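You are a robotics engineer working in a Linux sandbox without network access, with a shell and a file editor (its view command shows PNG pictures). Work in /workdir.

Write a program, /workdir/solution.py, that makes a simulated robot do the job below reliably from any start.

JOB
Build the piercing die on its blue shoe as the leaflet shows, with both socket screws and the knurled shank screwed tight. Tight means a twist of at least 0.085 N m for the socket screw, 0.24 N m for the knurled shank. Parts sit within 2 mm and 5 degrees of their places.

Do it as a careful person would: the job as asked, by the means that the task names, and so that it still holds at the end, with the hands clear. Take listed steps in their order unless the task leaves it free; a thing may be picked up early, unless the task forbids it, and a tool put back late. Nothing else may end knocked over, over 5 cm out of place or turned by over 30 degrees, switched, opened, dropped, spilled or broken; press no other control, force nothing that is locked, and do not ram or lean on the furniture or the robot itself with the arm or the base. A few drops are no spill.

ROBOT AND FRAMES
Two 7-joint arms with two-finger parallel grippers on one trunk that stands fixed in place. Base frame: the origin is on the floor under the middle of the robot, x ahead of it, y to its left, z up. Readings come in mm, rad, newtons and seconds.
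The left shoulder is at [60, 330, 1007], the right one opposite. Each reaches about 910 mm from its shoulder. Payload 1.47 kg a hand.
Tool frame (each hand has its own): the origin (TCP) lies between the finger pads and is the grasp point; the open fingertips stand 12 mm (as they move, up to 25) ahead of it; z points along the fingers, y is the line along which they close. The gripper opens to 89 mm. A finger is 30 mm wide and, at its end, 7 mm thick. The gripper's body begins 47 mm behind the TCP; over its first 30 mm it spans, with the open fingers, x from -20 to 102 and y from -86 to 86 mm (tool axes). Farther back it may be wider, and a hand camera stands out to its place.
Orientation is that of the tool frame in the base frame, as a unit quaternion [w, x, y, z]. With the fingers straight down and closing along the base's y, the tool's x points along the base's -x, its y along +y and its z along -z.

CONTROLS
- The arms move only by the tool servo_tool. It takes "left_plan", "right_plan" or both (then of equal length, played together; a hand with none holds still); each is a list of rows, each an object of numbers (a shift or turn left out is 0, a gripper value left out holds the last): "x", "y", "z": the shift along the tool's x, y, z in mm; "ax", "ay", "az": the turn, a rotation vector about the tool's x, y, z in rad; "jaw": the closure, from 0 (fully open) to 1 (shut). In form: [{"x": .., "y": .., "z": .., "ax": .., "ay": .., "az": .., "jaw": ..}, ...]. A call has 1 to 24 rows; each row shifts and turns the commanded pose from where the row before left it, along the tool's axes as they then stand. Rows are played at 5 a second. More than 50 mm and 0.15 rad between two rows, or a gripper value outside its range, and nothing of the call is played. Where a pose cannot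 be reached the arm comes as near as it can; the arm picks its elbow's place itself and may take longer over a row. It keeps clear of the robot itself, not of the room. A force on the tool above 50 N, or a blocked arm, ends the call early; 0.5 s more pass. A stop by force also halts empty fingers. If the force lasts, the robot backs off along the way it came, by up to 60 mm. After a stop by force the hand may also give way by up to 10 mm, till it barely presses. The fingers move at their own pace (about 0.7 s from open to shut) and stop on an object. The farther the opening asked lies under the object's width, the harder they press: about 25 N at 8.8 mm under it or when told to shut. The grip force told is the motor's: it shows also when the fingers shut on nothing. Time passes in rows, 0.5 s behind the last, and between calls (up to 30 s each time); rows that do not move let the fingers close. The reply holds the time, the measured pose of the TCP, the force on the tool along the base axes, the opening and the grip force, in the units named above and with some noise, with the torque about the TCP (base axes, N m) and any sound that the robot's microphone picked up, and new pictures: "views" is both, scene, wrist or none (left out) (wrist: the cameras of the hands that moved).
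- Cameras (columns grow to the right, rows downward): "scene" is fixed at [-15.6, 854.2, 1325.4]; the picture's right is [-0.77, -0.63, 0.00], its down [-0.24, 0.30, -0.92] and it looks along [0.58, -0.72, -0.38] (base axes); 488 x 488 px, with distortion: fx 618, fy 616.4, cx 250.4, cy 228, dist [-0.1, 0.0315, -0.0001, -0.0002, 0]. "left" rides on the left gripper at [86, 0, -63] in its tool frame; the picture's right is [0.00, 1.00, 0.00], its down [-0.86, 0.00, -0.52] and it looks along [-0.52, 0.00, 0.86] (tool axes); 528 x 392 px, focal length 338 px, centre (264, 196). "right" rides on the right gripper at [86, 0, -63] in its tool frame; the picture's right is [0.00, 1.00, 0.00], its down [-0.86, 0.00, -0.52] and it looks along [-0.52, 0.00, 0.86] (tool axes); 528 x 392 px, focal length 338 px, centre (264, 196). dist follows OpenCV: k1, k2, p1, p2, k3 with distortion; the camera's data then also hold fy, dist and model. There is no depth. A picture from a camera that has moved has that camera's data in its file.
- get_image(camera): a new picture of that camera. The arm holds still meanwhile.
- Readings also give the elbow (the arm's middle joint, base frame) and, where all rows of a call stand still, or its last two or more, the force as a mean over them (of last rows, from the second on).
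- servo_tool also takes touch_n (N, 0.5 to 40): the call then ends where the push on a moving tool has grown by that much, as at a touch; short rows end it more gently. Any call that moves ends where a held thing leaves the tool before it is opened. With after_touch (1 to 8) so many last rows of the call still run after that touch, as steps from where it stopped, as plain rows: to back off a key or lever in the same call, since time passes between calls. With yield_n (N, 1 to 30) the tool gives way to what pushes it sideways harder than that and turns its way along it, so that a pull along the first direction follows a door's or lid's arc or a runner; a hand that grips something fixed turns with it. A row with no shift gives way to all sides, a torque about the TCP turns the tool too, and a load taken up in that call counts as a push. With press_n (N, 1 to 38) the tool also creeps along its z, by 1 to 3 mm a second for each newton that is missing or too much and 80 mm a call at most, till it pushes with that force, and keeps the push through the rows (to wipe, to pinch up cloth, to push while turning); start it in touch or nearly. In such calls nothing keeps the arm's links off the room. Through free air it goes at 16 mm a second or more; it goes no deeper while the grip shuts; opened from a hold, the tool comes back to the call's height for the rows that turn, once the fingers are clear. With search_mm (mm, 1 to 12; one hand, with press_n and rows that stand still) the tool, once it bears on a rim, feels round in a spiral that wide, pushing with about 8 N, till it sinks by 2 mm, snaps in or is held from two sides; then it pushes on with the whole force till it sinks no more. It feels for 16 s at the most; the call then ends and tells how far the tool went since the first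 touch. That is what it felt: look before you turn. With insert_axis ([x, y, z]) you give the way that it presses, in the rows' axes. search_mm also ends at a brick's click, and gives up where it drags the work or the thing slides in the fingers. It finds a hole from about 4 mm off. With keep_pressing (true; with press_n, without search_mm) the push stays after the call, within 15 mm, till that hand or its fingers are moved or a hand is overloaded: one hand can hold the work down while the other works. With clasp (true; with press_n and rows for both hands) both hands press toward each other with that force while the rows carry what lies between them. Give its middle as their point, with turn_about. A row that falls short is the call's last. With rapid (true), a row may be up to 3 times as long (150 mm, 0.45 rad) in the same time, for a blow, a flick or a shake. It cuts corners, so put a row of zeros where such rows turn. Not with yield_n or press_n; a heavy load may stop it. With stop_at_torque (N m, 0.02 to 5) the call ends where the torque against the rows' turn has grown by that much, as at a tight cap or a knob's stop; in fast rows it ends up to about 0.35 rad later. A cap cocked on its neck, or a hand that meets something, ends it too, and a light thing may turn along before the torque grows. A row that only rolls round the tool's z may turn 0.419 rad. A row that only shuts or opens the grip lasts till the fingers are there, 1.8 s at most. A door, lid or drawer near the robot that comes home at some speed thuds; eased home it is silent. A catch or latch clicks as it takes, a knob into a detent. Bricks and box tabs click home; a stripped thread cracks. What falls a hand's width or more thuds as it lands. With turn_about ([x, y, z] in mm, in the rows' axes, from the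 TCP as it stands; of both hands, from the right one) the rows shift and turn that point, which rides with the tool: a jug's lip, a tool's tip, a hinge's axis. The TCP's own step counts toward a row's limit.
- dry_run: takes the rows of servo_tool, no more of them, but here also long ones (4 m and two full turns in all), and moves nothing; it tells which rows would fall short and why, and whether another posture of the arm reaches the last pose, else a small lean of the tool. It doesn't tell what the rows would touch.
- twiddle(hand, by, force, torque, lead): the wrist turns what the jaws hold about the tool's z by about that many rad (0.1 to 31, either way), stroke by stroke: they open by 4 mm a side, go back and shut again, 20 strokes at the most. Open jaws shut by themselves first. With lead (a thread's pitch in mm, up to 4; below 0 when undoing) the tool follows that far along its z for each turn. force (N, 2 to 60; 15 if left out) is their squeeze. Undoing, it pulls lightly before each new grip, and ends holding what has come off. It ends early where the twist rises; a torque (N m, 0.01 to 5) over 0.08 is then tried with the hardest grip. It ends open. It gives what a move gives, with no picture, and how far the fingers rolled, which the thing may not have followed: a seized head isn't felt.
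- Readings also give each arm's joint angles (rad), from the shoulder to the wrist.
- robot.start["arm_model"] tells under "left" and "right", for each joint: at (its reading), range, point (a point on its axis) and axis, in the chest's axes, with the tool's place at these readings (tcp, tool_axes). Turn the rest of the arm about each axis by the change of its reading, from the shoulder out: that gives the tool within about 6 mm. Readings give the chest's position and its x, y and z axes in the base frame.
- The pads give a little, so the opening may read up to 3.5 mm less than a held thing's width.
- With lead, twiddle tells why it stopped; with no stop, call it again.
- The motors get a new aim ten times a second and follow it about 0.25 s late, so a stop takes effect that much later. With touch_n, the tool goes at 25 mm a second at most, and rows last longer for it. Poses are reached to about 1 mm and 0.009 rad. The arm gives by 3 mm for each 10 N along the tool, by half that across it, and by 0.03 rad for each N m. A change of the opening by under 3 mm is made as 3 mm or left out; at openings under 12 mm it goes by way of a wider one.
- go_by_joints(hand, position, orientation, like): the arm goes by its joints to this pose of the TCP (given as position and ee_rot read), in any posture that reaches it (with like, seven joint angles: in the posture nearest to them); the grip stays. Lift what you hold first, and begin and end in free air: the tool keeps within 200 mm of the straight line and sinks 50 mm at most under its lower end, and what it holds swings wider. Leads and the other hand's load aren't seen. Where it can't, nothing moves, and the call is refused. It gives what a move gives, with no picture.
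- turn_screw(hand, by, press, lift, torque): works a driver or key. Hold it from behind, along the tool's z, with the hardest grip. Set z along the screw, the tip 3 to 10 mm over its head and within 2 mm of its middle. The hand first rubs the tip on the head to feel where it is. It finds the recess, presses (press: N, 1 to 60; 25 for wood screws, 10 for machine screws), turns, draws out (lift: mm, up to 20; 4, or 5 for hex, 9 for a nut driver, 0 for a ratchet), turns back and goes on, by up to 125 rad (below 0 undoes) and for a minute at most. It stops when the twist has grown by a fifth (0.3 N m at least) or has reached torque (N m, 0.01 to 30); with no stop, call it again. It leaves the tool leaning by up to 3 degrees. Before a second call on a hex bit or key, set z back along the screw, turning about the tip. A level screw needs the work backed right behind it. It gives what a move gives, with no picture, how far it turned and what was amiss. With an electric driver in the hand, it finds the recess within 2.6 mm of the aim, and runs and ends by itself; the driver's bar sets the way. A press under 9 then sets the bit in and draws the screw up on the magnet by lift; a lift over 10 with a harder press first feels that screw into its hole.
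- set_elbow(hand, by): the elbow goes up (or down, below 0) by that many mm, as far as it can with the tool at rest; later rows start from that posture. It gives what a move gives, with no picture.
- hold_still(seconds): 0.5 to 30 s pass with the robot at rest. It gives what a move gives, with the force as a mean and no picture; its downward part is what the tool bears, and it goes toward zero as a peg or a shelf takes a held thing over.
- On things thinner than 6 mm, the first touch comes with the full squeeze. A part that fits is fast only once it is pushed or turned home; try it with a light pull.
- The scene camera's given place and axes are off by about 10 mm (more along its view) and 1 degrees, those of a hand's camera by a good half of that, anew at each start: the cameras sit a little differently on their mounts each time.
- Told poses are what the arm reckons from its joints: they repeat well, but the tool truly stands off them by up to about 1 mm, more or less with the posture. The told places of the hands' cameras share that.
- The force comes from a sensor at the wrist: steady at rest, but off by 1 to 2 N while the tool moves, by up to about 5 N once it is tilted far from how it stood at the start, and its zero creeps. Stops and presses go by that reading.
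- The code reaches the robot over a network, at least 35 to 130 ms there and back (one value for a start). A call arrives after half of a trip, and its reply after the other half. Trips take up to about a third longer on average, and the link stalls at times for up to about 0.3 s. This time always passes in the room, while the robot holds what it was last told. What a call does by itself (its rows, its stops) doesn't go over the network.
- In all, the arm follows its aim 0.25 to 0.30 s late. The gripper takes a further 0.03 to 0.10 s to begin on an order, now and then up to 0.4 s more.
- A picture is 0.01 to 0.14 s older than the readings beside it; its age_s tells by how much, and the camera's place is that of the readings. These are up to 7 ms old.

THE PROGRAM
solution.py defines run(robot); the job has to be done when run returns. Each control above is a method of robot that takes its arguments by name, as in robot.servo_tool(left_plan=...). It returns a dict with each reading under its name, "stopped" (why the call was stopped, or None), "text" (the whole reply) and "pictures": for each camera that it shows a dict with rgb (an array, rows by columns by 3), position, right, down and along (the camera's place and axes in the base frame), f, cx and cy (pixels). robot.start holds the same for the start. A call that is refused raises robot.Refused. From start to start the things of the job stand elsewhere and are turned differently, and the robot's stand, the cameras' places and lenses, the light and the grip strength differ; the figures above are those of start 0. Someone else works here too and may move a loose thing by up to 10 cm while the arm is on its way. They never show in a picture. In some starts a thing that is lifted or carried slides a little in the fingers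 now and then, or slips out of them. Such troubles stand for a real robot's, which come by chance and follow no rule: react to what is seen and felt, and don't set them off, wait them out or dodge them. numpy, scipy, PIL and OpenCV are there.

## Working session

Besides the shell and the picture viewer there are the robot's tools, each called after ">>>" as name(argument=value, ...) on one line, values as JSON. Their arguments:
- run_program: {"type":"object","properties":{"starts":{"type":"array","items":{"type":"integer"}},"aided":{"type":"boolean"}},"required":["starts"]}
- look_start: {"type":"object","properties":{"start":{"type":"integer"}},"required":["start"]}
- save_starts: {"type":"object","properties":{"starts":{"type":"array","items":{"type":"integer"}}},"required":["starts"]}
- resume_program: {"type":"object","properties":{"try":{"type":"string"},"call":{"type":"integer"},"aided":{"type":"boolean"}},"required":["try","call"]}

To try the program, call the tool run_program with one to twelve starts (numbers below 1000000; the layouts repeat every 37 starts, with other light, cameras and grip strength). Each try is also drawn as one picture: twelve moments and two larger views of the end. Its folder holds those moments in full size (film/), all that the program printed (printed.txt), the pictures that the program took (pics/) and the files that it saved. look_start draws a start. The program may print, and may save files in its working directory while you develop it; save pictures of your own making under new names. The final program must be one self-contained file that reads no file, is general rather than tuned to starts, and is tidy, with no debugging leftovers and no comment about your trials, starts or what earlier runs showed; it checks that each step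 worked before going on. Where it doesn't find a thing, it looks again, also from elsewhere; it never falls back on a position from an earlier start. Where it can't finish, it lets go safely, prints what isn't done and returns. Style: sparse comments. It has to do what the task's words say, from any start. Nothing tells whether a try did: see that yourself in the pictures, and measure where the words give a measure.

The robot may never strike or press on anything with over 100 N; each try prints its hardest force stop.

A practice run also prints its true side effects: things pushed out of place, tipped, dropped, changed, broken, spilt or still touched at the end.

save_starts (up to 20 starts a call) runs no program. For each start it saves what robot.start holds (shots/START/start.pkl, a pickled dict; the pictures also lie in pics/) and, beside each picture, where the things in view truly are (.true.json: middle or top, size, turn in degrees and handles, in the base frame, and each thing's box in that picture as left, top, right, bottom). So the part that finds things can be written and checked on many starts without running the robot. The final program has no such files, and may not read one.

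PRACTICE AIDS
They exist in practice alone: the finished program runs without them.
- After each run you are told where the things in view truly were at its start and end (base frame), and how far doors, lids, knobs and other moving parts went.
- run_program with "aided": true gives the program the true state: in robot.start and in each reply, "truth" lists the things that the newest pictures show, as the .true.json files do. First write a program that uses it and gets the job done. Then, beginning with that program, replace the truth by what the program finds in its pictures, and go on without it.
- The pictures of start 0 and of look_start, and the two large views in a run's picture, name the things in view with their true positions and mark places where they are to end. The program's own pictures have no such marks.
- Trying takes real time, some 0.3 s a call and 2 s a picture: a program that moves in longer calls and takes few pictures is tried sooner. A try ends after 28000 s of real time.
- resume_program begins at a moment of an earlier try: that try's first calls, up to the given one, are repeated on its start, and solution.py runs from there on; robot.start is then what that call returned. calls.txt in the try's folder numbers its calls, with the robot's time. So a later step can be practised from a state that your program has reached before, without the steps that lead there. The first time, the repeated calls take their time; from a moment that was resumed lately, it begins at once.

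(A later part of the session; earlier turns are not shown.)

View /workdir/pics/a.png

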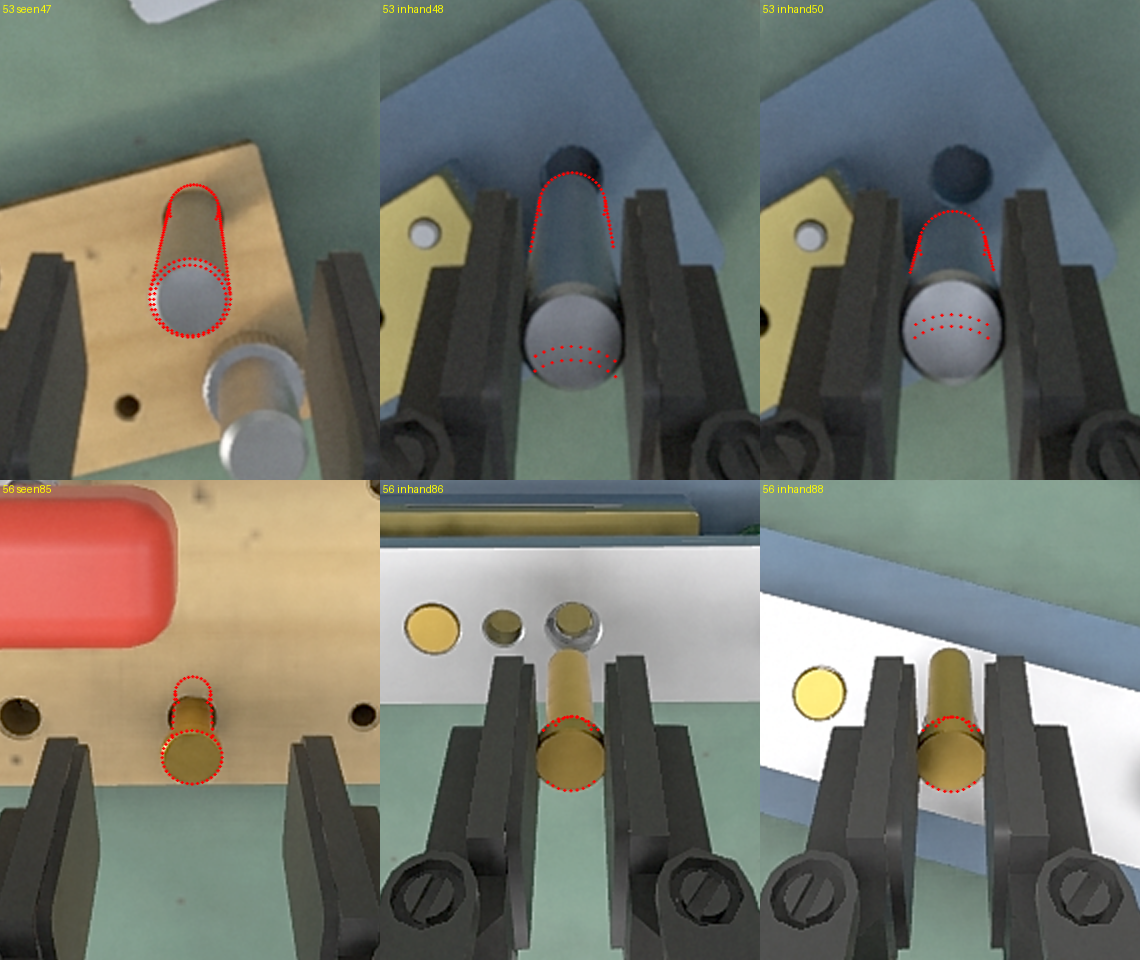

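```bash
cd /workdir/dev; ls; wc -l src/*; cat src/10_geom.py src/20_vision.py
```

```text
base.py
brief.py
build.sh
cal.pkl
core.py
exp1.py
exp2.py
hooks.py
kin.py
lay.py
lg.py
log.py
mock.py
modes.py
mont.py
mounts.pkl
plain.py
show.py
src
src_v1
src_v2
src_v3
src_v4
src_v5
src_v6
t1.py
t10.py
t11.py
t12.py
t13.py
t14.py
t15.py
t2.py
t3.py
t4.py
t5.py
t6.py
t7.py
t8.py
t9.py
v0.py
   271 src/10_geom.py
   372 src/20_vision.py
   271 src/30_arm.py
   302 src/40_bench.py
   485 src/50_job.py
   196 src/60_tow.py
   116 src/70_job.py
  2013 total
"""Builds the piercing die. Lengths are in mm, angles in rad unless a name says degrees."""
import math
from collections import namedtuple
from itertools import product

import cv2
import numpy as np
from scipy.ndimage import maximum_filter1d
from scipy.spatial.transform import Rotation

UP = np.array([0.0, 0.0, 1.0])


class Trouble(Exception):
    """A step did not work out."""


def rot(vector):
    return Rotation.from_rotvec(vector).as_matrix()


def rotvec(matrix):
    return Rotation.from_matrix(matrix).as_rotvec()


def spin(degrees):
    return rot([0, 0, math.radians(degrees)])


def pointing(heading, tilt):
    """Fingers tilted from straight down toward the heading (degrees), the camera on that side."""
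    return spin(heading) @ np.diag([1.0, -1.0, -1.0]) @ rot([0, math.radians(tilt), 0])


def aligned(axis, toward):
    """A frame with its z along the axis and its x as near to `toward` as can be."""
    y = unit(np.cross(axis, toward))
    return np.stack([np.cross(y, axis), y, axis], 1)


def bearing(vector):
    return math.degrees(math.atan2(vector[1], vector[0]))


def wrap(degrees, period=360):
    return (degrees + period / 2) % period - period / 2


def unit(vector):
    return vector / (np.linalg.norm(vector, axis=-1, keepdims=True) + 1e-12)


def distance(a, b):
    return float(np.linalg.norm(np.subtract(a, b)))


def level(vector):
    return vector * np.array([1.0, 1.0, 0.0])


def circle(x, y, z, radius, step=1.2):
    a = np.linspace(0, 2 * np.pi, max(16, int(2 * np.pi * radius / step)), endpoint=False)
    return np.stack([x + radius * np.cos(a), y + radius * np.sin(a), z + 0 * a,
                     -np.sin(a), np.cos(a), 0 * a], 1)


def segment(a, b, step=3.0):
    a, b = np.array(a, float), np.array(b, float)
    t = np.linspace(0, 1, max(3, int(np.linalg.norm(b - a) / step)))[:, None]
    return np.hstack([a + (b - a) * t, np.tile(unit(b - a), (len(t), 1))])


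def rectangle(length, width, z, cut, step=3.0, y=0.0):
    a, b = length / 2, width / 2
    cut = min(cut, b / 2)
    return np.vstack([segment([cut - a, y + s * b, z], [a - cut, y + s * b, z], step) for s in (-1, 1)]
                     + [segment([s * a, y + cut - b, z], [s * a, y + b - cut, z], step) for s in (-1, 1)])


class Shape:
    """Tubes (radius, z0, z1), slabs (length, width, z0, z1 and maybe y) and rims (x, y, z, radius).

    Edges are rows of a point and its tangent; the origin is the middle of the underside.
    """

    def __init__(self, tubes=(), slabs=(), rims=()):
        self.tubes, self.slabs, self.rims = list(tubes), [(*slab, 0)[:5] for slab in slabs], list(rims)
        self.height = max([t[2] for t in self.tubes] + [s[3] for s in self.slabs])
        self.radius = max([t[0] for t in self.tubes] + [math.hypot(*s[:2]) / 2 for s in self.slabs])
        self.body = max(self.tubes, key=lambda tube: tube[2] - tube[1], default=None)
        cloud = []
        for radius, z0, z1 in self.tubes:
            cloud += [circle(0, 0, z, radius, 6)[:, :3] for z in np.linspace(z0, z1, int((z1 - z0) / 8) + 2)]
        for length, width, z0, z1, y0 in self.slabs:
            x, y = np.meshgrid(np.linspace(-length / 2, length / 2, int(length / 7) + 2),
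                               np.linspace(-width / 2, width / 2, int(width / 7) + 2))
            cloud += [np.stack([x.ravel(), y0 + y.ravel(), np.full(x.size, z1)], 1),
                      *(rectangle(length, width, z, 0, 6, y0)[:, :3] for z in (z0, (z0 + z1) / 2))]
        self.cloud = np.vstack(cloud)

    def contains(self, points, grow):
        x, y, z = np.moveaxis(points, -1, 0)
        hit = np.zeros(x.shape, bool)
        for radius, z0, z1 in self.tubes:
            hit |= (np.hypot(x, y) < max(radius + grow, 0.75 * radius)) & (z > z0 - grow) & (z < z1 + grow)
        for length, width, z0, z1, y0 in self.slabs:
            hit |= (abs(x) < length / 2 + grow) & (abs(y - y0) < width / 2 + grow) & (z > z0 - grow) & (z < z1 + grow)
        return hit

    def top_edges(self):
        edges = [circle(*rim) for rim in self.rims if rim[2] > self.height - 2]
        edges += [rectangle(s[0], s[1], s[3], 6, 1.5, s[4]) for s in self.slabs if s[3] == self.height]
        return np.vstack(edges)

    def edges(self, eye):
        edges = [circle(*rim) for rim in self.rims]
        for radius, z0, z1 in self.tubes:
            far = math.hypot(eye[0], eye[1])
            if far > 1.3 * radius and z1 - z0 > 8:
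                for side in (-1, 1):
                    a = math.atan2(eye[1], eye[0]) + side * math.acos(radius / far)
                    x, y = radius * math.cos(a), radius * math.sin(a)
                    edges.append(segment([x, y, z0 + 2], [x, y, z1 - 2]))
        for length, width, z0, z1, y0 in self.slabs:
            low = rectangle(length, width, z0, 7, 6, y0)
            outward = np.where(abs(low[:, 3:4]) > 0.5, [0, 1, 0], [1, 0, 0]) * np.sign(low[:, :3] - [0, y0, 0])
            facing = (unit(eye - low[:, :3]) * outward).sum(1) > 0.15
            edges += [rectangle(length, width, z1 - 0.5, 7, 3, y0), low[facing]]
        return np.vstack(edges)


def mirrored(z, *holes):
    return [(s * x, s * y, z, radius) for x, y, radius in holes for s in (-1, 1)]


def round_rims(*rims):
    return [(0, 0, z, radius) for radius, z in rims]


SHAPES = {
    "shoe": Shape(slabs=[(230, 100, 0, 22)],
                  rims=mirrored(21, (85, 0, 9.12), (19, 0, 5.45), (46, 12, 4.08), (46, -12, 2.87))),
    "rack": Shape(slabs=[(135, 100, 0, 22)]),
    "rest": Shape(slabs=[(40, 136, 0, 4), (40, 12, 4, 13, -62), (40, 12, 4, 13, 62)]),
    "die block": Shape(slabs=[(116, 48, 0, 15)], rims=mirrored(14.2, (19, 0, 8.2), (46, 12, 4.2), (46, -12, 3.0))),
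    "stripper": Shape(slabs=[(116, 48, 0, 12)], rims=mirrored(11.2, (19, 0, 5.3), (46, 12, 4.2), (46, -12, 3.0))),
    "punch plate": Shape(slabs=[(210, 46, 0, 10)], rims=mirrored(9.5, (85, 0, 9.5), (19, 0, 7.5)) + [(0, 0, 9.5, 4.2)]),
    "backing plate": Shape(slabs=[(210, 46, 0, 8)], rims=mirrored(7.5, (85, 0, 9.5)) + [(0, 0, 7.5, 5.0)]),
    "dowel": Shape([(4, 0, 45)], rims=round_rims((3.3, 45), (4, 44), (4, 1))),
    "pillar": Shape([(9, 0, 100)], rims=round_rims((8, 100), (9, 98.5), (9, 1))),
    "bush": Shape([(8, 0, 15)], rims=round_rims((7.2, 15), (5.1, 15), (8, 14.2), (8, 0.8))),
    "spring": Shape([(13.2, 0, 50)], rims=round_rims((13.1, 49), (10.2, 49.5))),
    "screw": Shape([(2.5, 0, 30), (5, 30, 38)], rims=round_rims((4.8, 38), (3, 38), (2.5, 0.5))),
    "punch": Shape([(5, 0, 33), (7, 33, 38)], rims=round_rims((6.9, 38), (5, 0.5))),
    "shank": Shape([(4, 0, 15), (16.5, 15, 28), (12.5, 28, 64)],
                   rims=round_rims((11.3, 64), (12.5, 62.5), (16.2, 28), (16.2, 15), (3.8, 0))),
    "key": Shape([(2.5, 0, 96)], [(58, 16, 96, 112)]),
    "tube": Shape([(6, 0, 30)], rims=round_rims((6, 30), (3.6, 30))),
}
# How the axis of a part with a head or a collar rises when it lies on its side, in degrees.
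SLOPES = {"screw": 4.8, "punch": 3.5, "shank": -6.3}


class Part:
    """A thing of the job and where it is believed to be."""

    def __init__(self, kind, p, R=np.eye(3)):
        self.kind, self.shape = kind, SHAPES[kind]
        self.p, self.R = np.array(p, float), np.array(R)
        self.score = 0.0
        self.turns = 0.0

    def at(self, *local):
        return self.p + self.R @ np.array(local, float)

    def moved(self, p=None, R=None):
        return Part(self.kind, self.p if p is None else p, self.R if R is None else R)

    def flipped(self):
        return self.moved(self.top, self.R * [1, -1, -1])

    def settled(self, floor):
        """The part as it would stand or lie on a level floor."""
        if not self.lying:
            return self.moved([*self.middle[:2], floor], spin(self.yaw))
        axis = spin(bearing(self.axis)) @ unit(np.array([1, 0, math.tan(math.radians(SLOPES.get(self.kind, 0)))]))
        part = self.moved(self.middle - axis * self.shape.height / 2, aligned(axis, -UP))
        part.p[2] += floor - part.cloud()[:, 2].min()
        return part

    @property
    def axis(self):
        return self.R[:, 2]

    @property
    def top(self):
        return self.at(0, 0, self.shape.height)

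    @property
    def middle(self):
        return self.at(0, 0, self.shape.height / 2)

    @property
    def yaw(self):
        return bearing(self.R[:, 0])

    @property
    def lean(self):
        return math.degrees(math.acos(min(1.0, max(-1.0, self.R[2, 2]))))

    @property
    def lying(self):
        return self.lean > 30 and not self.shape.slabs

    def cloud(self):
        return self.shape.cloud @ self.R.T + self.p

    def contains(self, points, grow=0.0):
        return self.shape.contains((points - self.p) @ self.R, grow)


class Relief:
    """The height of the tallest part over each spot of the bench, with the parts widened by a margin."""

    def __init__(self, parts, floor, margin=0):
        self.floor = floor
        self.grid = np.full((340, 780), floor, np.float32)
        for cloud in sorted((part.cloud() for part in parts), key=lambda cloud: cloud[:, 2].max()):
            hull = cv2.convexHull(np.stack(self.cells(cloud)[::-1], 1).astype(np.int32))
            cv2.fillConvexPoly(self.grid, hull, float(cloud[:, 2].max()))
        if margin:
            self.grid = cv2.dilate(self.grid, cv2.getStructuringElement(cv2.MORPH_ELLIPSE, (margin | 1,) * 2))
        bare = (self.grid < floor + 1).astype(np.uint8)
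        outside, inside = (np.minimum(cv2.distanceTransform(mask, cv2.DIST_L2, 5), 500) for mask in (bare, 1 - bare))
        self.gaps = np.where(bare, 2 * outside - 1, 1 - 2 * inside)

    @staticmethod
    def cells(points):
        return (np.clip(np.round((points[..., 0] - 380) / 2).astype(int), 0, 339),
                np.clip(np.round((points[..., 1] + 780) / 2).astype(int), 0, 779))

    def height(self, points):
        return self.grid[self.cells(points)]

    def room(self, points):
        """The level distance to the nearest part; below zero within one."""
        return self.gaps[self.cells(points)]


def fingertip(width):
    """How far the fingertips stand ahead of the TCP."""
    return 25 - 13.3 * (max(width, 0) / 89) ** 2.6


def hand_boxes(width):
    """Centres and half sizes of boxes round the hand, in the tool frame; fingers come first."""
    tip, half = fingertip(width), width / 2
    boxes = []
    for x, y0, y1, z0, z1 in ((15.3, half, half + 7.5, tip - 42, tip),
                              (9, half + 7, half + 14, tip - 45, tip - 8),
                              (13, max(half - 10, 0), half + 24, tip - 58, tip - 42),
                              (10, 20, max(half + 44, 54), tip - 100, tip - 56)):
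        boxes += [(-x, x, y0, y1, z0, z1), (-x, x, -y1, -y0, z0, z1)]
    boxes += [(-20, 20, -51, 51, -77, -47), (-28, 28, -51, 51, -100, -77), (-37, 37, -47, 47, -150, -100),
              (-58, -30, -19, 19, -128, -82), (72, 114, -24, 24, -106, -58), (30, 80, -8, 8, -128, -85),
              (-44, 44, -44, 44, -290, -150)]
    boxes = np.array(boxes, float)
    return (boxes[:, 1::2] + boxes[:, ::2]) / 2, (boxes[:, 1::2] - boxes[:, ::2]) / 2


CORNERS = np.array([[x, y, z] for x in (-1, 1) for y in (-1, 1) for z in (-1, 1)], float)


# ---------------------------------------------------------------- vision

MOUNT_P = np.array([86.2, 0.0, -63.3])
MOUNT_R = rot(rotvec(np.array([[0, 1, 0], [-0.8558, 0, -0.5173], [-0.5173, 0, 0.8558]]).T))


class View:
    """A hand camera's picture. `mount` is the camera's offset and turn on its mount, shared with the arm."""

    def __init__(self, picture, tcp, width, mount):
        self.rgb = np.asarray(picture["rgb"], np.uint8)
        self.focal = picture["f"]
        self.centre = np.array([picture["cx"], picture["cy"]]) - 0.5
        axes = np.stack([picture["right"], picture["down"], picture["along"]], 1)
        self.tool_R = rot(rotvec(axes)) @ MOUNT_R.T
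        self.tcp, self.width, self.mount = np.array(tcp, float), width, mount
        self.image = cv2.GaussianBlur(16 * np.sqrt(self.rgb.astype(np.float32) + 6), (0, 0), 0.6)

    def camera(self):
        return (self.tcp + self.tool_R @ (MOUNT_P + self.mount[:3]),
                self.tool_R @ MOUNT_R @ rot(self.mount[3:]))

    def project(self, points):
        eye, axes = self.camera()
        d = (points - eye) @ axes
        return d[..., :2] / np.maximum(d[..., 2:], 1.0) * self.focal + self.centre

    def ground(self, pixels, z):
        eye, axes = self.camera()
        pixels = np.asarray(pixels, float)
        d = np.concatenate([(pixels - self.centre) / self.focal, np.ones(pixels.shape[:-1] + (1,))], -1) @ axes.T
        return eye + d * ((z - eye[2]) / np.minimum(d[..., 2:], -0.05))

    def paint(self, mask, points):
        hull = cv2.convexHull(np.round(np.clip(self.project(points), -3000, 3000)).astype(np.int32))
        cv2.fillConvexPoly(mask, hull, 1)

    def blocked(self, grow=3, parts=()):
        """Pixels on the fingers, on the given parts or at the picture's border."""
        mask = np.zeros(self.rgb.shape[:2], np.uint8)
        centres, halves = hand_boxes(self.width)
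        for centre, half in zip(centres[:6], halves[:6]):
            self.paint(mask, (centre + CORNERS * half) @ self.tool_R.T + self.tcp)
        for part in parts:
            self.paint(mask, part.cloud())
        mask[[0, -1]] = mask[:, [0, -1]] = 1
        return cv2.dilate(mask, np.ones((2 * grow + 1, 2 * grow + 1), np.uint8)) > 0

    def lookup(self, array, points):
        pixels = np.round(self.project(points)).astype(int)
        return array[np.clip(pixels[..., 1], 0, array.shape[0] - 1), np.clip(pixels[..., 0], 0, array.shape[1] - 1)]

    def sees(self, points, part=None, others=(), grow=3):
        """Which points are hidden neither by the fingers, nor by their own part, nor by the others."""
        seen = ~self.lookup(self.blocked(grow), points)
        eye = self.camera()[0]
        rays = points[:, None] + unit(eye - points)[:, None] * np.arange(1.5, 110, 2.0)[:, None]
        low, high = rays.min((0, 1)), rays.max((0, 1))
        if part is not None:
            seen &= ~part.contains(rays, -1.3).any(1)
        for other in others:
            cloud = other.cloud()
            if (cloud.max(0) > low).all() and (cloud.min(0) < high).all():
                seen &= ~other.contains(rays, -0.3 if other.shape.slabs else 1.0).any(1)
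        return seen

    def edge_offsets(self, pixels, normals, reach):
        """Offset along each normal to the strongest edge within reach, and that edge's strength."""
< truncated lines 392-407 >
...n the pictures' edges.

    Returns them with the share of the edge points that found a match.
    """
    sigma = np.array(sigma, float)
    free = np.flatnonzero(sigma)
    x = np.zeros(len(sigma))

    def pixels_at(x):
        return np.vstack([view.project(edges[:, :3]) for view, edges in zip(views, edges_at(x))])

    for reach in reaches:
        normals, targets, weights = [], [], []
        for view, edges in zip(views, edges_at(x)):
            pixels = view.project(edges[:, :3])
            normal = unit(view.project(edges[:, :3] + 0.1 * edges[:, 3:]) - pixels)[:, ::-1] * [1, -1]
            offset, strength = view.edge_offsets(pixels, normal, reach)
            normals.append(normal)
            targets.append(pixels + normal * offset[:, None])
            weights.append(np.clip((strength - 2.5) / 6, 0, 1))
        normals, targets, weights = np.vstack(normals), np.vstack(targets), np.concatenate(weights)

        def miss(x):
            return ((pixels_at(x) - targets) * normals).sum(1)

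        r = miss(x)
        J = np.stack([(miss(x + np.eye(len(x))[i] * sigma * 1e-3) - r) / 1e-3 for i in free], 1)
        step = np.zeros(len(free))
        for scale in (0.7, 0.45, 0.3, 0.3):
            w = weights / (1 + ((r + J @ step) / (scale * reach)) ** 2) ** 2
            step = -np.linalg.solve(J.T @ (J * w[:, None]) + np.eye(len(free)), J.T @ (w * r) + x[free] / sigma[free])
        x[free] += step * sigma[free]
    return x, float(np.mean(weights * (abs(miss(x)) < 0.9)))


def visible_edges(part, view, others=(), grow=3):
    edges = part.shape.edges(part.R.T @ (view.camera()[0] - part.p))
    return edges[view.sees(edges[:, :3] @ part.R.T + part.p, part, others, grow)]


def placed(edges, p, R):
    return np.hstack([edges[:, :3] @ R.T + p, edges[:, 3:] @ R.T])


def fit(part, views, sigma, reaches=(4, 2.5, 1.5, 1.5), others=(), axes=np.eye(3), riders=(), pivot=None):
    """A copy of the part, shifted along and turned about the axes (as far as sigma allows) to suit the views.

    Riders move with the part and add their edges; others only hide it.
    """
    group = [part, *riders]
    pivot = part.middle if pivot is None else pivot
    seen = []
    for view in views:
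        edges = np.vstack([placed(visible_edges(one, view, [o for o in [*group, *others] if o is not one]),
                                  one.p - pivot, one.R) for one in group])
        if len(edges) >= 10:
            seen.append((view, edges))
    if not seen:
        return part.moved()

    def edges_at(x):
        return [placed(edges, pivot + axes @ x[:3], rot(axes @ x[3:])) for _, edges in seen]

    x, score = align(edges_at, [view for view, _ in seen], sigma, reaches)
    turn = rot(axes @ x[3:])
    result = part.moved(pivot + axes @ x[:3] + turn @ (part.p - pivot), turn @ part.R)
    result.score = score * min(1.0, sum(len(edges) for _, edges in seen) / 30)
    return result


def finger_edges(width):
    half = width / 2
    edges = []
    for s in (-1, 1):
        edges += [segment([15, s * (half + 7.7), -6.3], [15, s * (half + 7.7), 8.7], 1),
                  segment([15, s * (half + 3), 10.7], [15, s * (half + 6), 10.7], 0.5),
                  segment([11, s * half, 11.15], [-10, s * half, 11.15], 1.4),
                  segment([-14.3, s * half, 7.15], [-14.3, s * half, -3.85], 1.1)]
    return np.vstack(edges)


def calibrate(shoe, views, mount):
    """Fits the camera's mount and the shoe's pose together, from several views with open fingers."""
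    outline = rectangle(230, 100, 21.5, 10, 5)
    for rough, reaches in ((True, (25, 16, 10, 6, 4)), (False, (3, 2, 2)), (None, (6, 4, 3, 2, 2))):
        start = mount.copy()
        if rough:
            seen = [outline[view.sees(outline[:, :3] @ shoe.R.T + shoe.p, grow=22)] for view in views]
        else:
            seen = [visible_edges(shoe, view, grow=5) for view in views]
        seen = [(view, edges) for view, edges in zip(views, seen) if len(edges) > 10]
        fingers = [(view, placed(finger_edges(view.width), view.tcp, view.tool_R)) for view in views if rough is None]

        def edges_at(x):
            mount[:] = start + x[4:]
            p, R = shoe.p + x[:3], rot([0, 0, x[3]]) @ shoe.R
            return [placed(edges, p, R) for _, edges in seen] + [edges for _, edges in fingers]

        x, score = align(edges_at, [view for view, _ in seen + fingers],
                         [20, 20, 20, 0.1, 6, 6, 6, 0.02, 0.02, 0.02], reaches)
        mount[:] = start + x[4:]
        shoe = shoe.moved(shoe.p + x[:3], rot([0, 0, x[3]]) @ shoe.R)
    shoe.score = score
    return shoe


def edge_map(views, z, low, size, cell):
    """Edge directions (doubled angles, as complex numbers) in the plane at height z."""
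    x, y = np.meshgrid(low[0] + np.arange(size[0] * cell) + 0.5 - cell / 2,
                       low[1] + np.arange(size[1] * cell) + 0.5 - cell / 2, indexing="ij")
    points = np.stack([x, y, np.full(x.shape, z)], -1)
    total, count = np.zeros(x.shape + (2,), np.float32), np.zeros(x.shape, np.float32)
    for view in views:
        pixels = view.project(points).astype(np.float32)
        flat = cv2.GaussianBlur(cv2.remap(view.image, pixels, None, cv2.INTER_LINEAR), (0, 0), 0.6)
        gx, gy = np.gradient(flat, axis=(0, 1))
        tensor = np.stack([(gx * gx - gy * gy).sum(2), 2 * (gx * gy).sum(2)], -1)
        valid = cv2.remap((~view.blocked(6)).astype(np.uint8), pixels, None, cv2.INTER_NEAREST)
        total += tensor * (valid / (np.linalg.norm(tensor, axis=2) + 30))[..., None]
        count += valid
    field = cv2.resize(total / np.maximum(count, 1)[..., None], (size[1], size[0]), interpolation=cv2.INTER_AREA)
    return field[..., 0] + 1j * field[..., 1]


def scan(kind, views, z, count=4):
    """The most likely poses of a part that stands upright with its underside at height z."""
    shape = SHAPES[kind]
    cell = 2 if shape.slabs else 1
    corners = np.vstack([view.ground([[0, 0], [528, 0], [0, 392], [528, 392]], z) for view in views])[:, :2]
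    low = np.maximum(corners.min(0), [380, -750]) - shape.radius
    high = np.minimum(corners.max(0), [1020, 750]) + shape.radius
    size = [cv2.getOptimalDFTSize(int(s / cell) + 1) for s in high - low]
    spectrum = np.fft.fft2(edge_map(views, z + shape.height, low, size, cell))
    best, best_yaw = np.full(size, -1.0), np.zeros(size)
    edges = shape.top_edges()
    for yaw in np.arange(-180, 0, 2.0 if shape.radius > 90 else 3.0) if shape.slabs else [0.0]:
        turned = placed(edges, 0, spin(yaw))
        template = np.zeros(size, complex)
        index = np.round(turned[:, :2] / cell).astype(int)
        np.add.at(template, (index[:, 0], index[:, 1]), -(turned[:, 3] + 1j * turned[:, 4]) ** 2 / len(edges))
        score = np.fft.ifft2(spectrum * np.conj(np.fft.fft2(template))).real
        best_yaw[score > best] = yaw
        best = np.maximum(best, score)
    found = []
    for _ in range(count):
        i, j = np.unravel_index(best.argmax(), size)
        part = Part(kind, [low[0] + i * cell, low[1] + j * cell, z], spin(best_yaw[i, j]))
        part.score = best[i, j]
        found.append(part)
        cv2.circle(best, (int(j), int(i)), int(min(shape.radius * 1.5, 40) / cell), -1, -1)
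    return found


def strange_edges(view, known):
    """Edge directions in a picture (doubled angles, as complex numbers) that the known parts don't explain."""
    gy, gx = np.gradient(cv2.GaussianBlur(view.image, (0, 0), 0.7), axis=(0, 1))
    field = np.stack([(gx * gx - gy * gy).sum(2), 2 * (gx * gy).sum(2)], -1)
    field /= np.linalg.norm(field, axis=2, keepdims=True) + 12
    mask = view.blocked(4, [part for part in known if part.shape.tubes]).astype(np.uint8)
    for part in known:
        if part.shape.slabs:
            edges = placed(visible_edges(part, view, [o for o in known if o is not part]), part.p, part.R)
            ends = [view.project(edges[:, :3] + reach * edges[:, 3:]) for reach in (-2.5, 2.5)]
            cv2.polylines(mask, np.round(np.stack(ends, 1)).astype(np.int32), False, 1, 5)
    return field * (1 - mask)[..., None]


def outline_match(shape, view, field, bottoms, axes):
    """How well the outlines of a round part, for many poses at once, lie on a picture's edges."""
    ends = np.stack([bottoms, bottoms + shape.height * axes])
    a, b = view.project(ends) @ np.array([1, 1j])
    rays = ends - view.camera()[0]
    scale_a, scale_b = (view.focal / np.maximum(rays @ view.camera()[1][:, 2], 20))[..., None]
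    squash = abs((unit(rays[0] + rays[1]) * axes).sum(1))[:, None] + 1e-3
    a, b = a[:, None], b[:, None]
    along = (b - a + 1e-6) / abs(b - a + 1e-6)

    def match(pixels, tangents):
        found = field[np.clip(np.round(pixels.imag).astype(int), 0, field.shape[0] - 1),
                      np.clip(np.round(pixels.real).astype(int), 0, field.shape[1] - 1)]
        return -(found * np.conj(tangents * tangents)).real.mean(1)

    t = np.linspace(0.07, 0.93, 7)
    radii = np.array([next(r for r, _, z1 in shape.tubes if z1 >= k * shape.height) for k in t])
    out = 1j * along * radii * (scale_a + (scale_b - scale_a) * t)
    sides = [match(a + (b - a) * t + s * out, along) for s in (-1, 1)]
    angle = np.array([-0.9, 0.0, 0.9])
    rim = along * (squash * np.cos(angle) + 1j * np.sin(angle))
    tangent = along * (1j * np.cos(angle) - squash * np.sin(angle))
    caps = sum(match(end + s * rim * tube[0] * scale, tangent / abs(tangent))
               for end, s, tube, scale in ((a, -1, shape.tubes[0], scale_a), (b, 1, shape.tubes[-1], scale_b))) / 2
    share = np.clip(abs(b - a)[:, 0] / (abs(b - a)[:, 0] + 3 * shape.radius * scale_a[:, 0]), 0, 0.72)
    return share * (0.3 * (sides[0] + sides[1]) + 0.4 * np.minimum(*sides)) + (1 - share) * caps


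def hunt(kind, views, known, relief, low, high, count=8):
    """The most likely poses of a round part that stands, lies or leans anywhere between two corners."""
    shape, random = SHAPES[kind], np.random.default_rng(0)
    n = int(np.clip(np.prod(np.subtract(high, low)), 40000, 300000) * 1.5)
    rise = random.choice([0.0, 0.0, 0.0, 0.5, 0.5, 1.0], n)
    rise = np.where(rise == 0.5, random.uniform(0, 1, n), rise) * np.pi / 2
    turn = random.uniform(0, 2 * np.pi, n)
    axes = np.stack([np.cos(turn) * np.cos(rise), np.sin(turn) * np.cos(rise), np.sin(rise)], 1)
    feet = np.hstack([random.uniform(low, high, (n, 2)), np.zeros((n, 1))])
    middles = feet + axes * shape.height / 2
    feet[:, 2] = relief.height(np.where(rise[:, None] == 0, middles, feet)) + shape.tubes[-1][0] * np.cos(rise)
    middles = feet + axes * shape.height / 2
    axes *= np.where(rise < 1.2, random.choice([-1, 1], n), 1)[:, None]
    edges = [strange_edges(view, known) for view in views]
    radii = [shape.tubes[i][0] for i in (0, (len(shape.tubes) - 1) // 2, -1)]
    for blur, keep, copies, spread in ((3.0, 2500, 12, 2.5), (2.2, 1200, 14, 1.6), (1.5, 600, 16, 1.0),
                                       (1.0, 400, 16, 0.6), (1.0, 400, 1, 0.0)):
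        bottoms = middles - axes * shape.height / 2
        scores = np.sort([outline_match(shape, view, cv2.GaussianBlur(field, (0, 0), blur) @ np.array([1, 1j]),
                                        bottoms, axes) for view, field in zip(views, edges)], 0)[-3:].mean(0)
        scores[middles[:, 2] < relief.height(middles) - 12 * abs(axes[:, 2]) ** 4 + 1] = -1
        spine = middles + axes * shape.height * np.array([-0.5, 0, 0.5])[:, None, None]
        underside = spine[..., 2] - np.outer(radii, np.hypot(axes[:, 0], axes[:, 1]))
        sunk, afloat = relief.floor - underside.min(0), (underside - relief.height(spine)).min(0)
        scores -= 0.02 * np.maximum(np.maximum(sunk, afloat) - 4, 0)
        order = np.argsort(-scores)[:20 * keep]
        # Only the best few in each cell go on, so that no single spot crowds out the rest.
        cell = np.round(middles[order, :2] / 12) @ [1000, 1]
        by_cell = np.argsort(cell, kind="stable")
        rank = np.arange(len(order)) - np.searchsorted(cell[by_cell], cell[by_cell])
        order = order[np.sort(by_cell[rank < 25])][:keep]
        middles, axes, scores = (np.repeat(array[order], copies, 0) for array in (middles, axes, scores))
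        noise = spread * (np.arange(len(axes)) % copies > 0)[:, None]
        middles = middles + noise * (random.normal(size=axes.shape) + axes * random.normal(size=(len(axes), 1)) * 1.5)
        axes = unit(axes + noise * random.normal(size=axes.shape) * 2 / shape.height)
    found = []
    for middle, axis, score in zip(middles, axes, scores):
        if len(found) < count and all(distance(middle, f.middle) > 9 or axis @ f.axis < 0.8 for f in found):
            found.append(Part(kind, middle - axis * shape.height / 2, aligned(axis, [0.1, 0, -1])))
            found[-1].score = score
    return found


def colour(part, views, others=()):
    """Median colour (logarithms) of a part's upper side."""
    shape = part.shape
    if shape.slabs:
        length, width, _, top, _ = shape.slabs[0]
        local = rectangle(length - 10, width - 10, top, 0)[:, :3]
    else:
        radius, heights = (shape.body[0], (0.25, 0.5, 0.75)) if part.lying else (shape.tubes[-1][0], (1,))
        local = np.vstack([circle(0, 0, shape.height * k, 0.8 * radius)[:, :3] for k in heights])
    points = local @ part.R.T + part.p
    samples = np.vstack([view.lookup(view.rgb, points)[view.sees(points, None, others)] for view in views])
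    return np.log(np.median(samples, 0) + 4.0) if len(samples) > 4 else None


def bench_colour(views):
    return np.log(np.median(np.vstack([view.rgb[~view.blocked(5)][::7] for view in views]), 0) + 4.0)


# Tints relative to the bench's mat: red minus green, blue minus green, their tolerance, and the range of brightness.
TINTS = {
    "shoe": (0.0, 0.36, 0.27, -0.8, 0.8),
    "rack": (0.43, -0.26, 0.27, -0.6, 0.9),
    "rest": (0.43, -0.26, 0.27, -0.6, 0.9),
    "stripper": (0.34, -0.5, 0.27, -0.6, 1.1),
    "die block": (0.21, 0.15, 0.27, -0.35, 1.3),
    "punch plate": (0.21, 0.15, 0.27, -0.2, 1.3),
    "backing plate": (0.18, 0.22, 0.27, -1.8, -0.15),
    "bush": (0.14, 0.16, 0.27, -2.2, -0.1),
    "spring": (-0.42, -0.27, 0.27, -1.4, 0.6),
    "punch": (0.46, -0.95, 0.6, -1.6, 1.2),
}


def tint_suits(part, views, mat):
    if part.kind not in TINTS:
        return True
    found = colour(part, views)
    if found is None:
        return False
    red, green, blue = found - mat
    want_red, want_blue, tolerance, dark, bright = TINTS[part.kind]
    return math.hypot(red - green - want_red, blue - green - want_blue) < tolerance and dark < green < bright


def is_seated(part, views, mat):
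    """Whether a fit shows the part itself; an empty hole looks much like a bush or a punch in it."""
    if part.kind == "punch":
        return part.score > 0.4 and tint_suits(part, views, mat)
    return part.score > (0.5 if part.kind == "bush" else 0.33)
```

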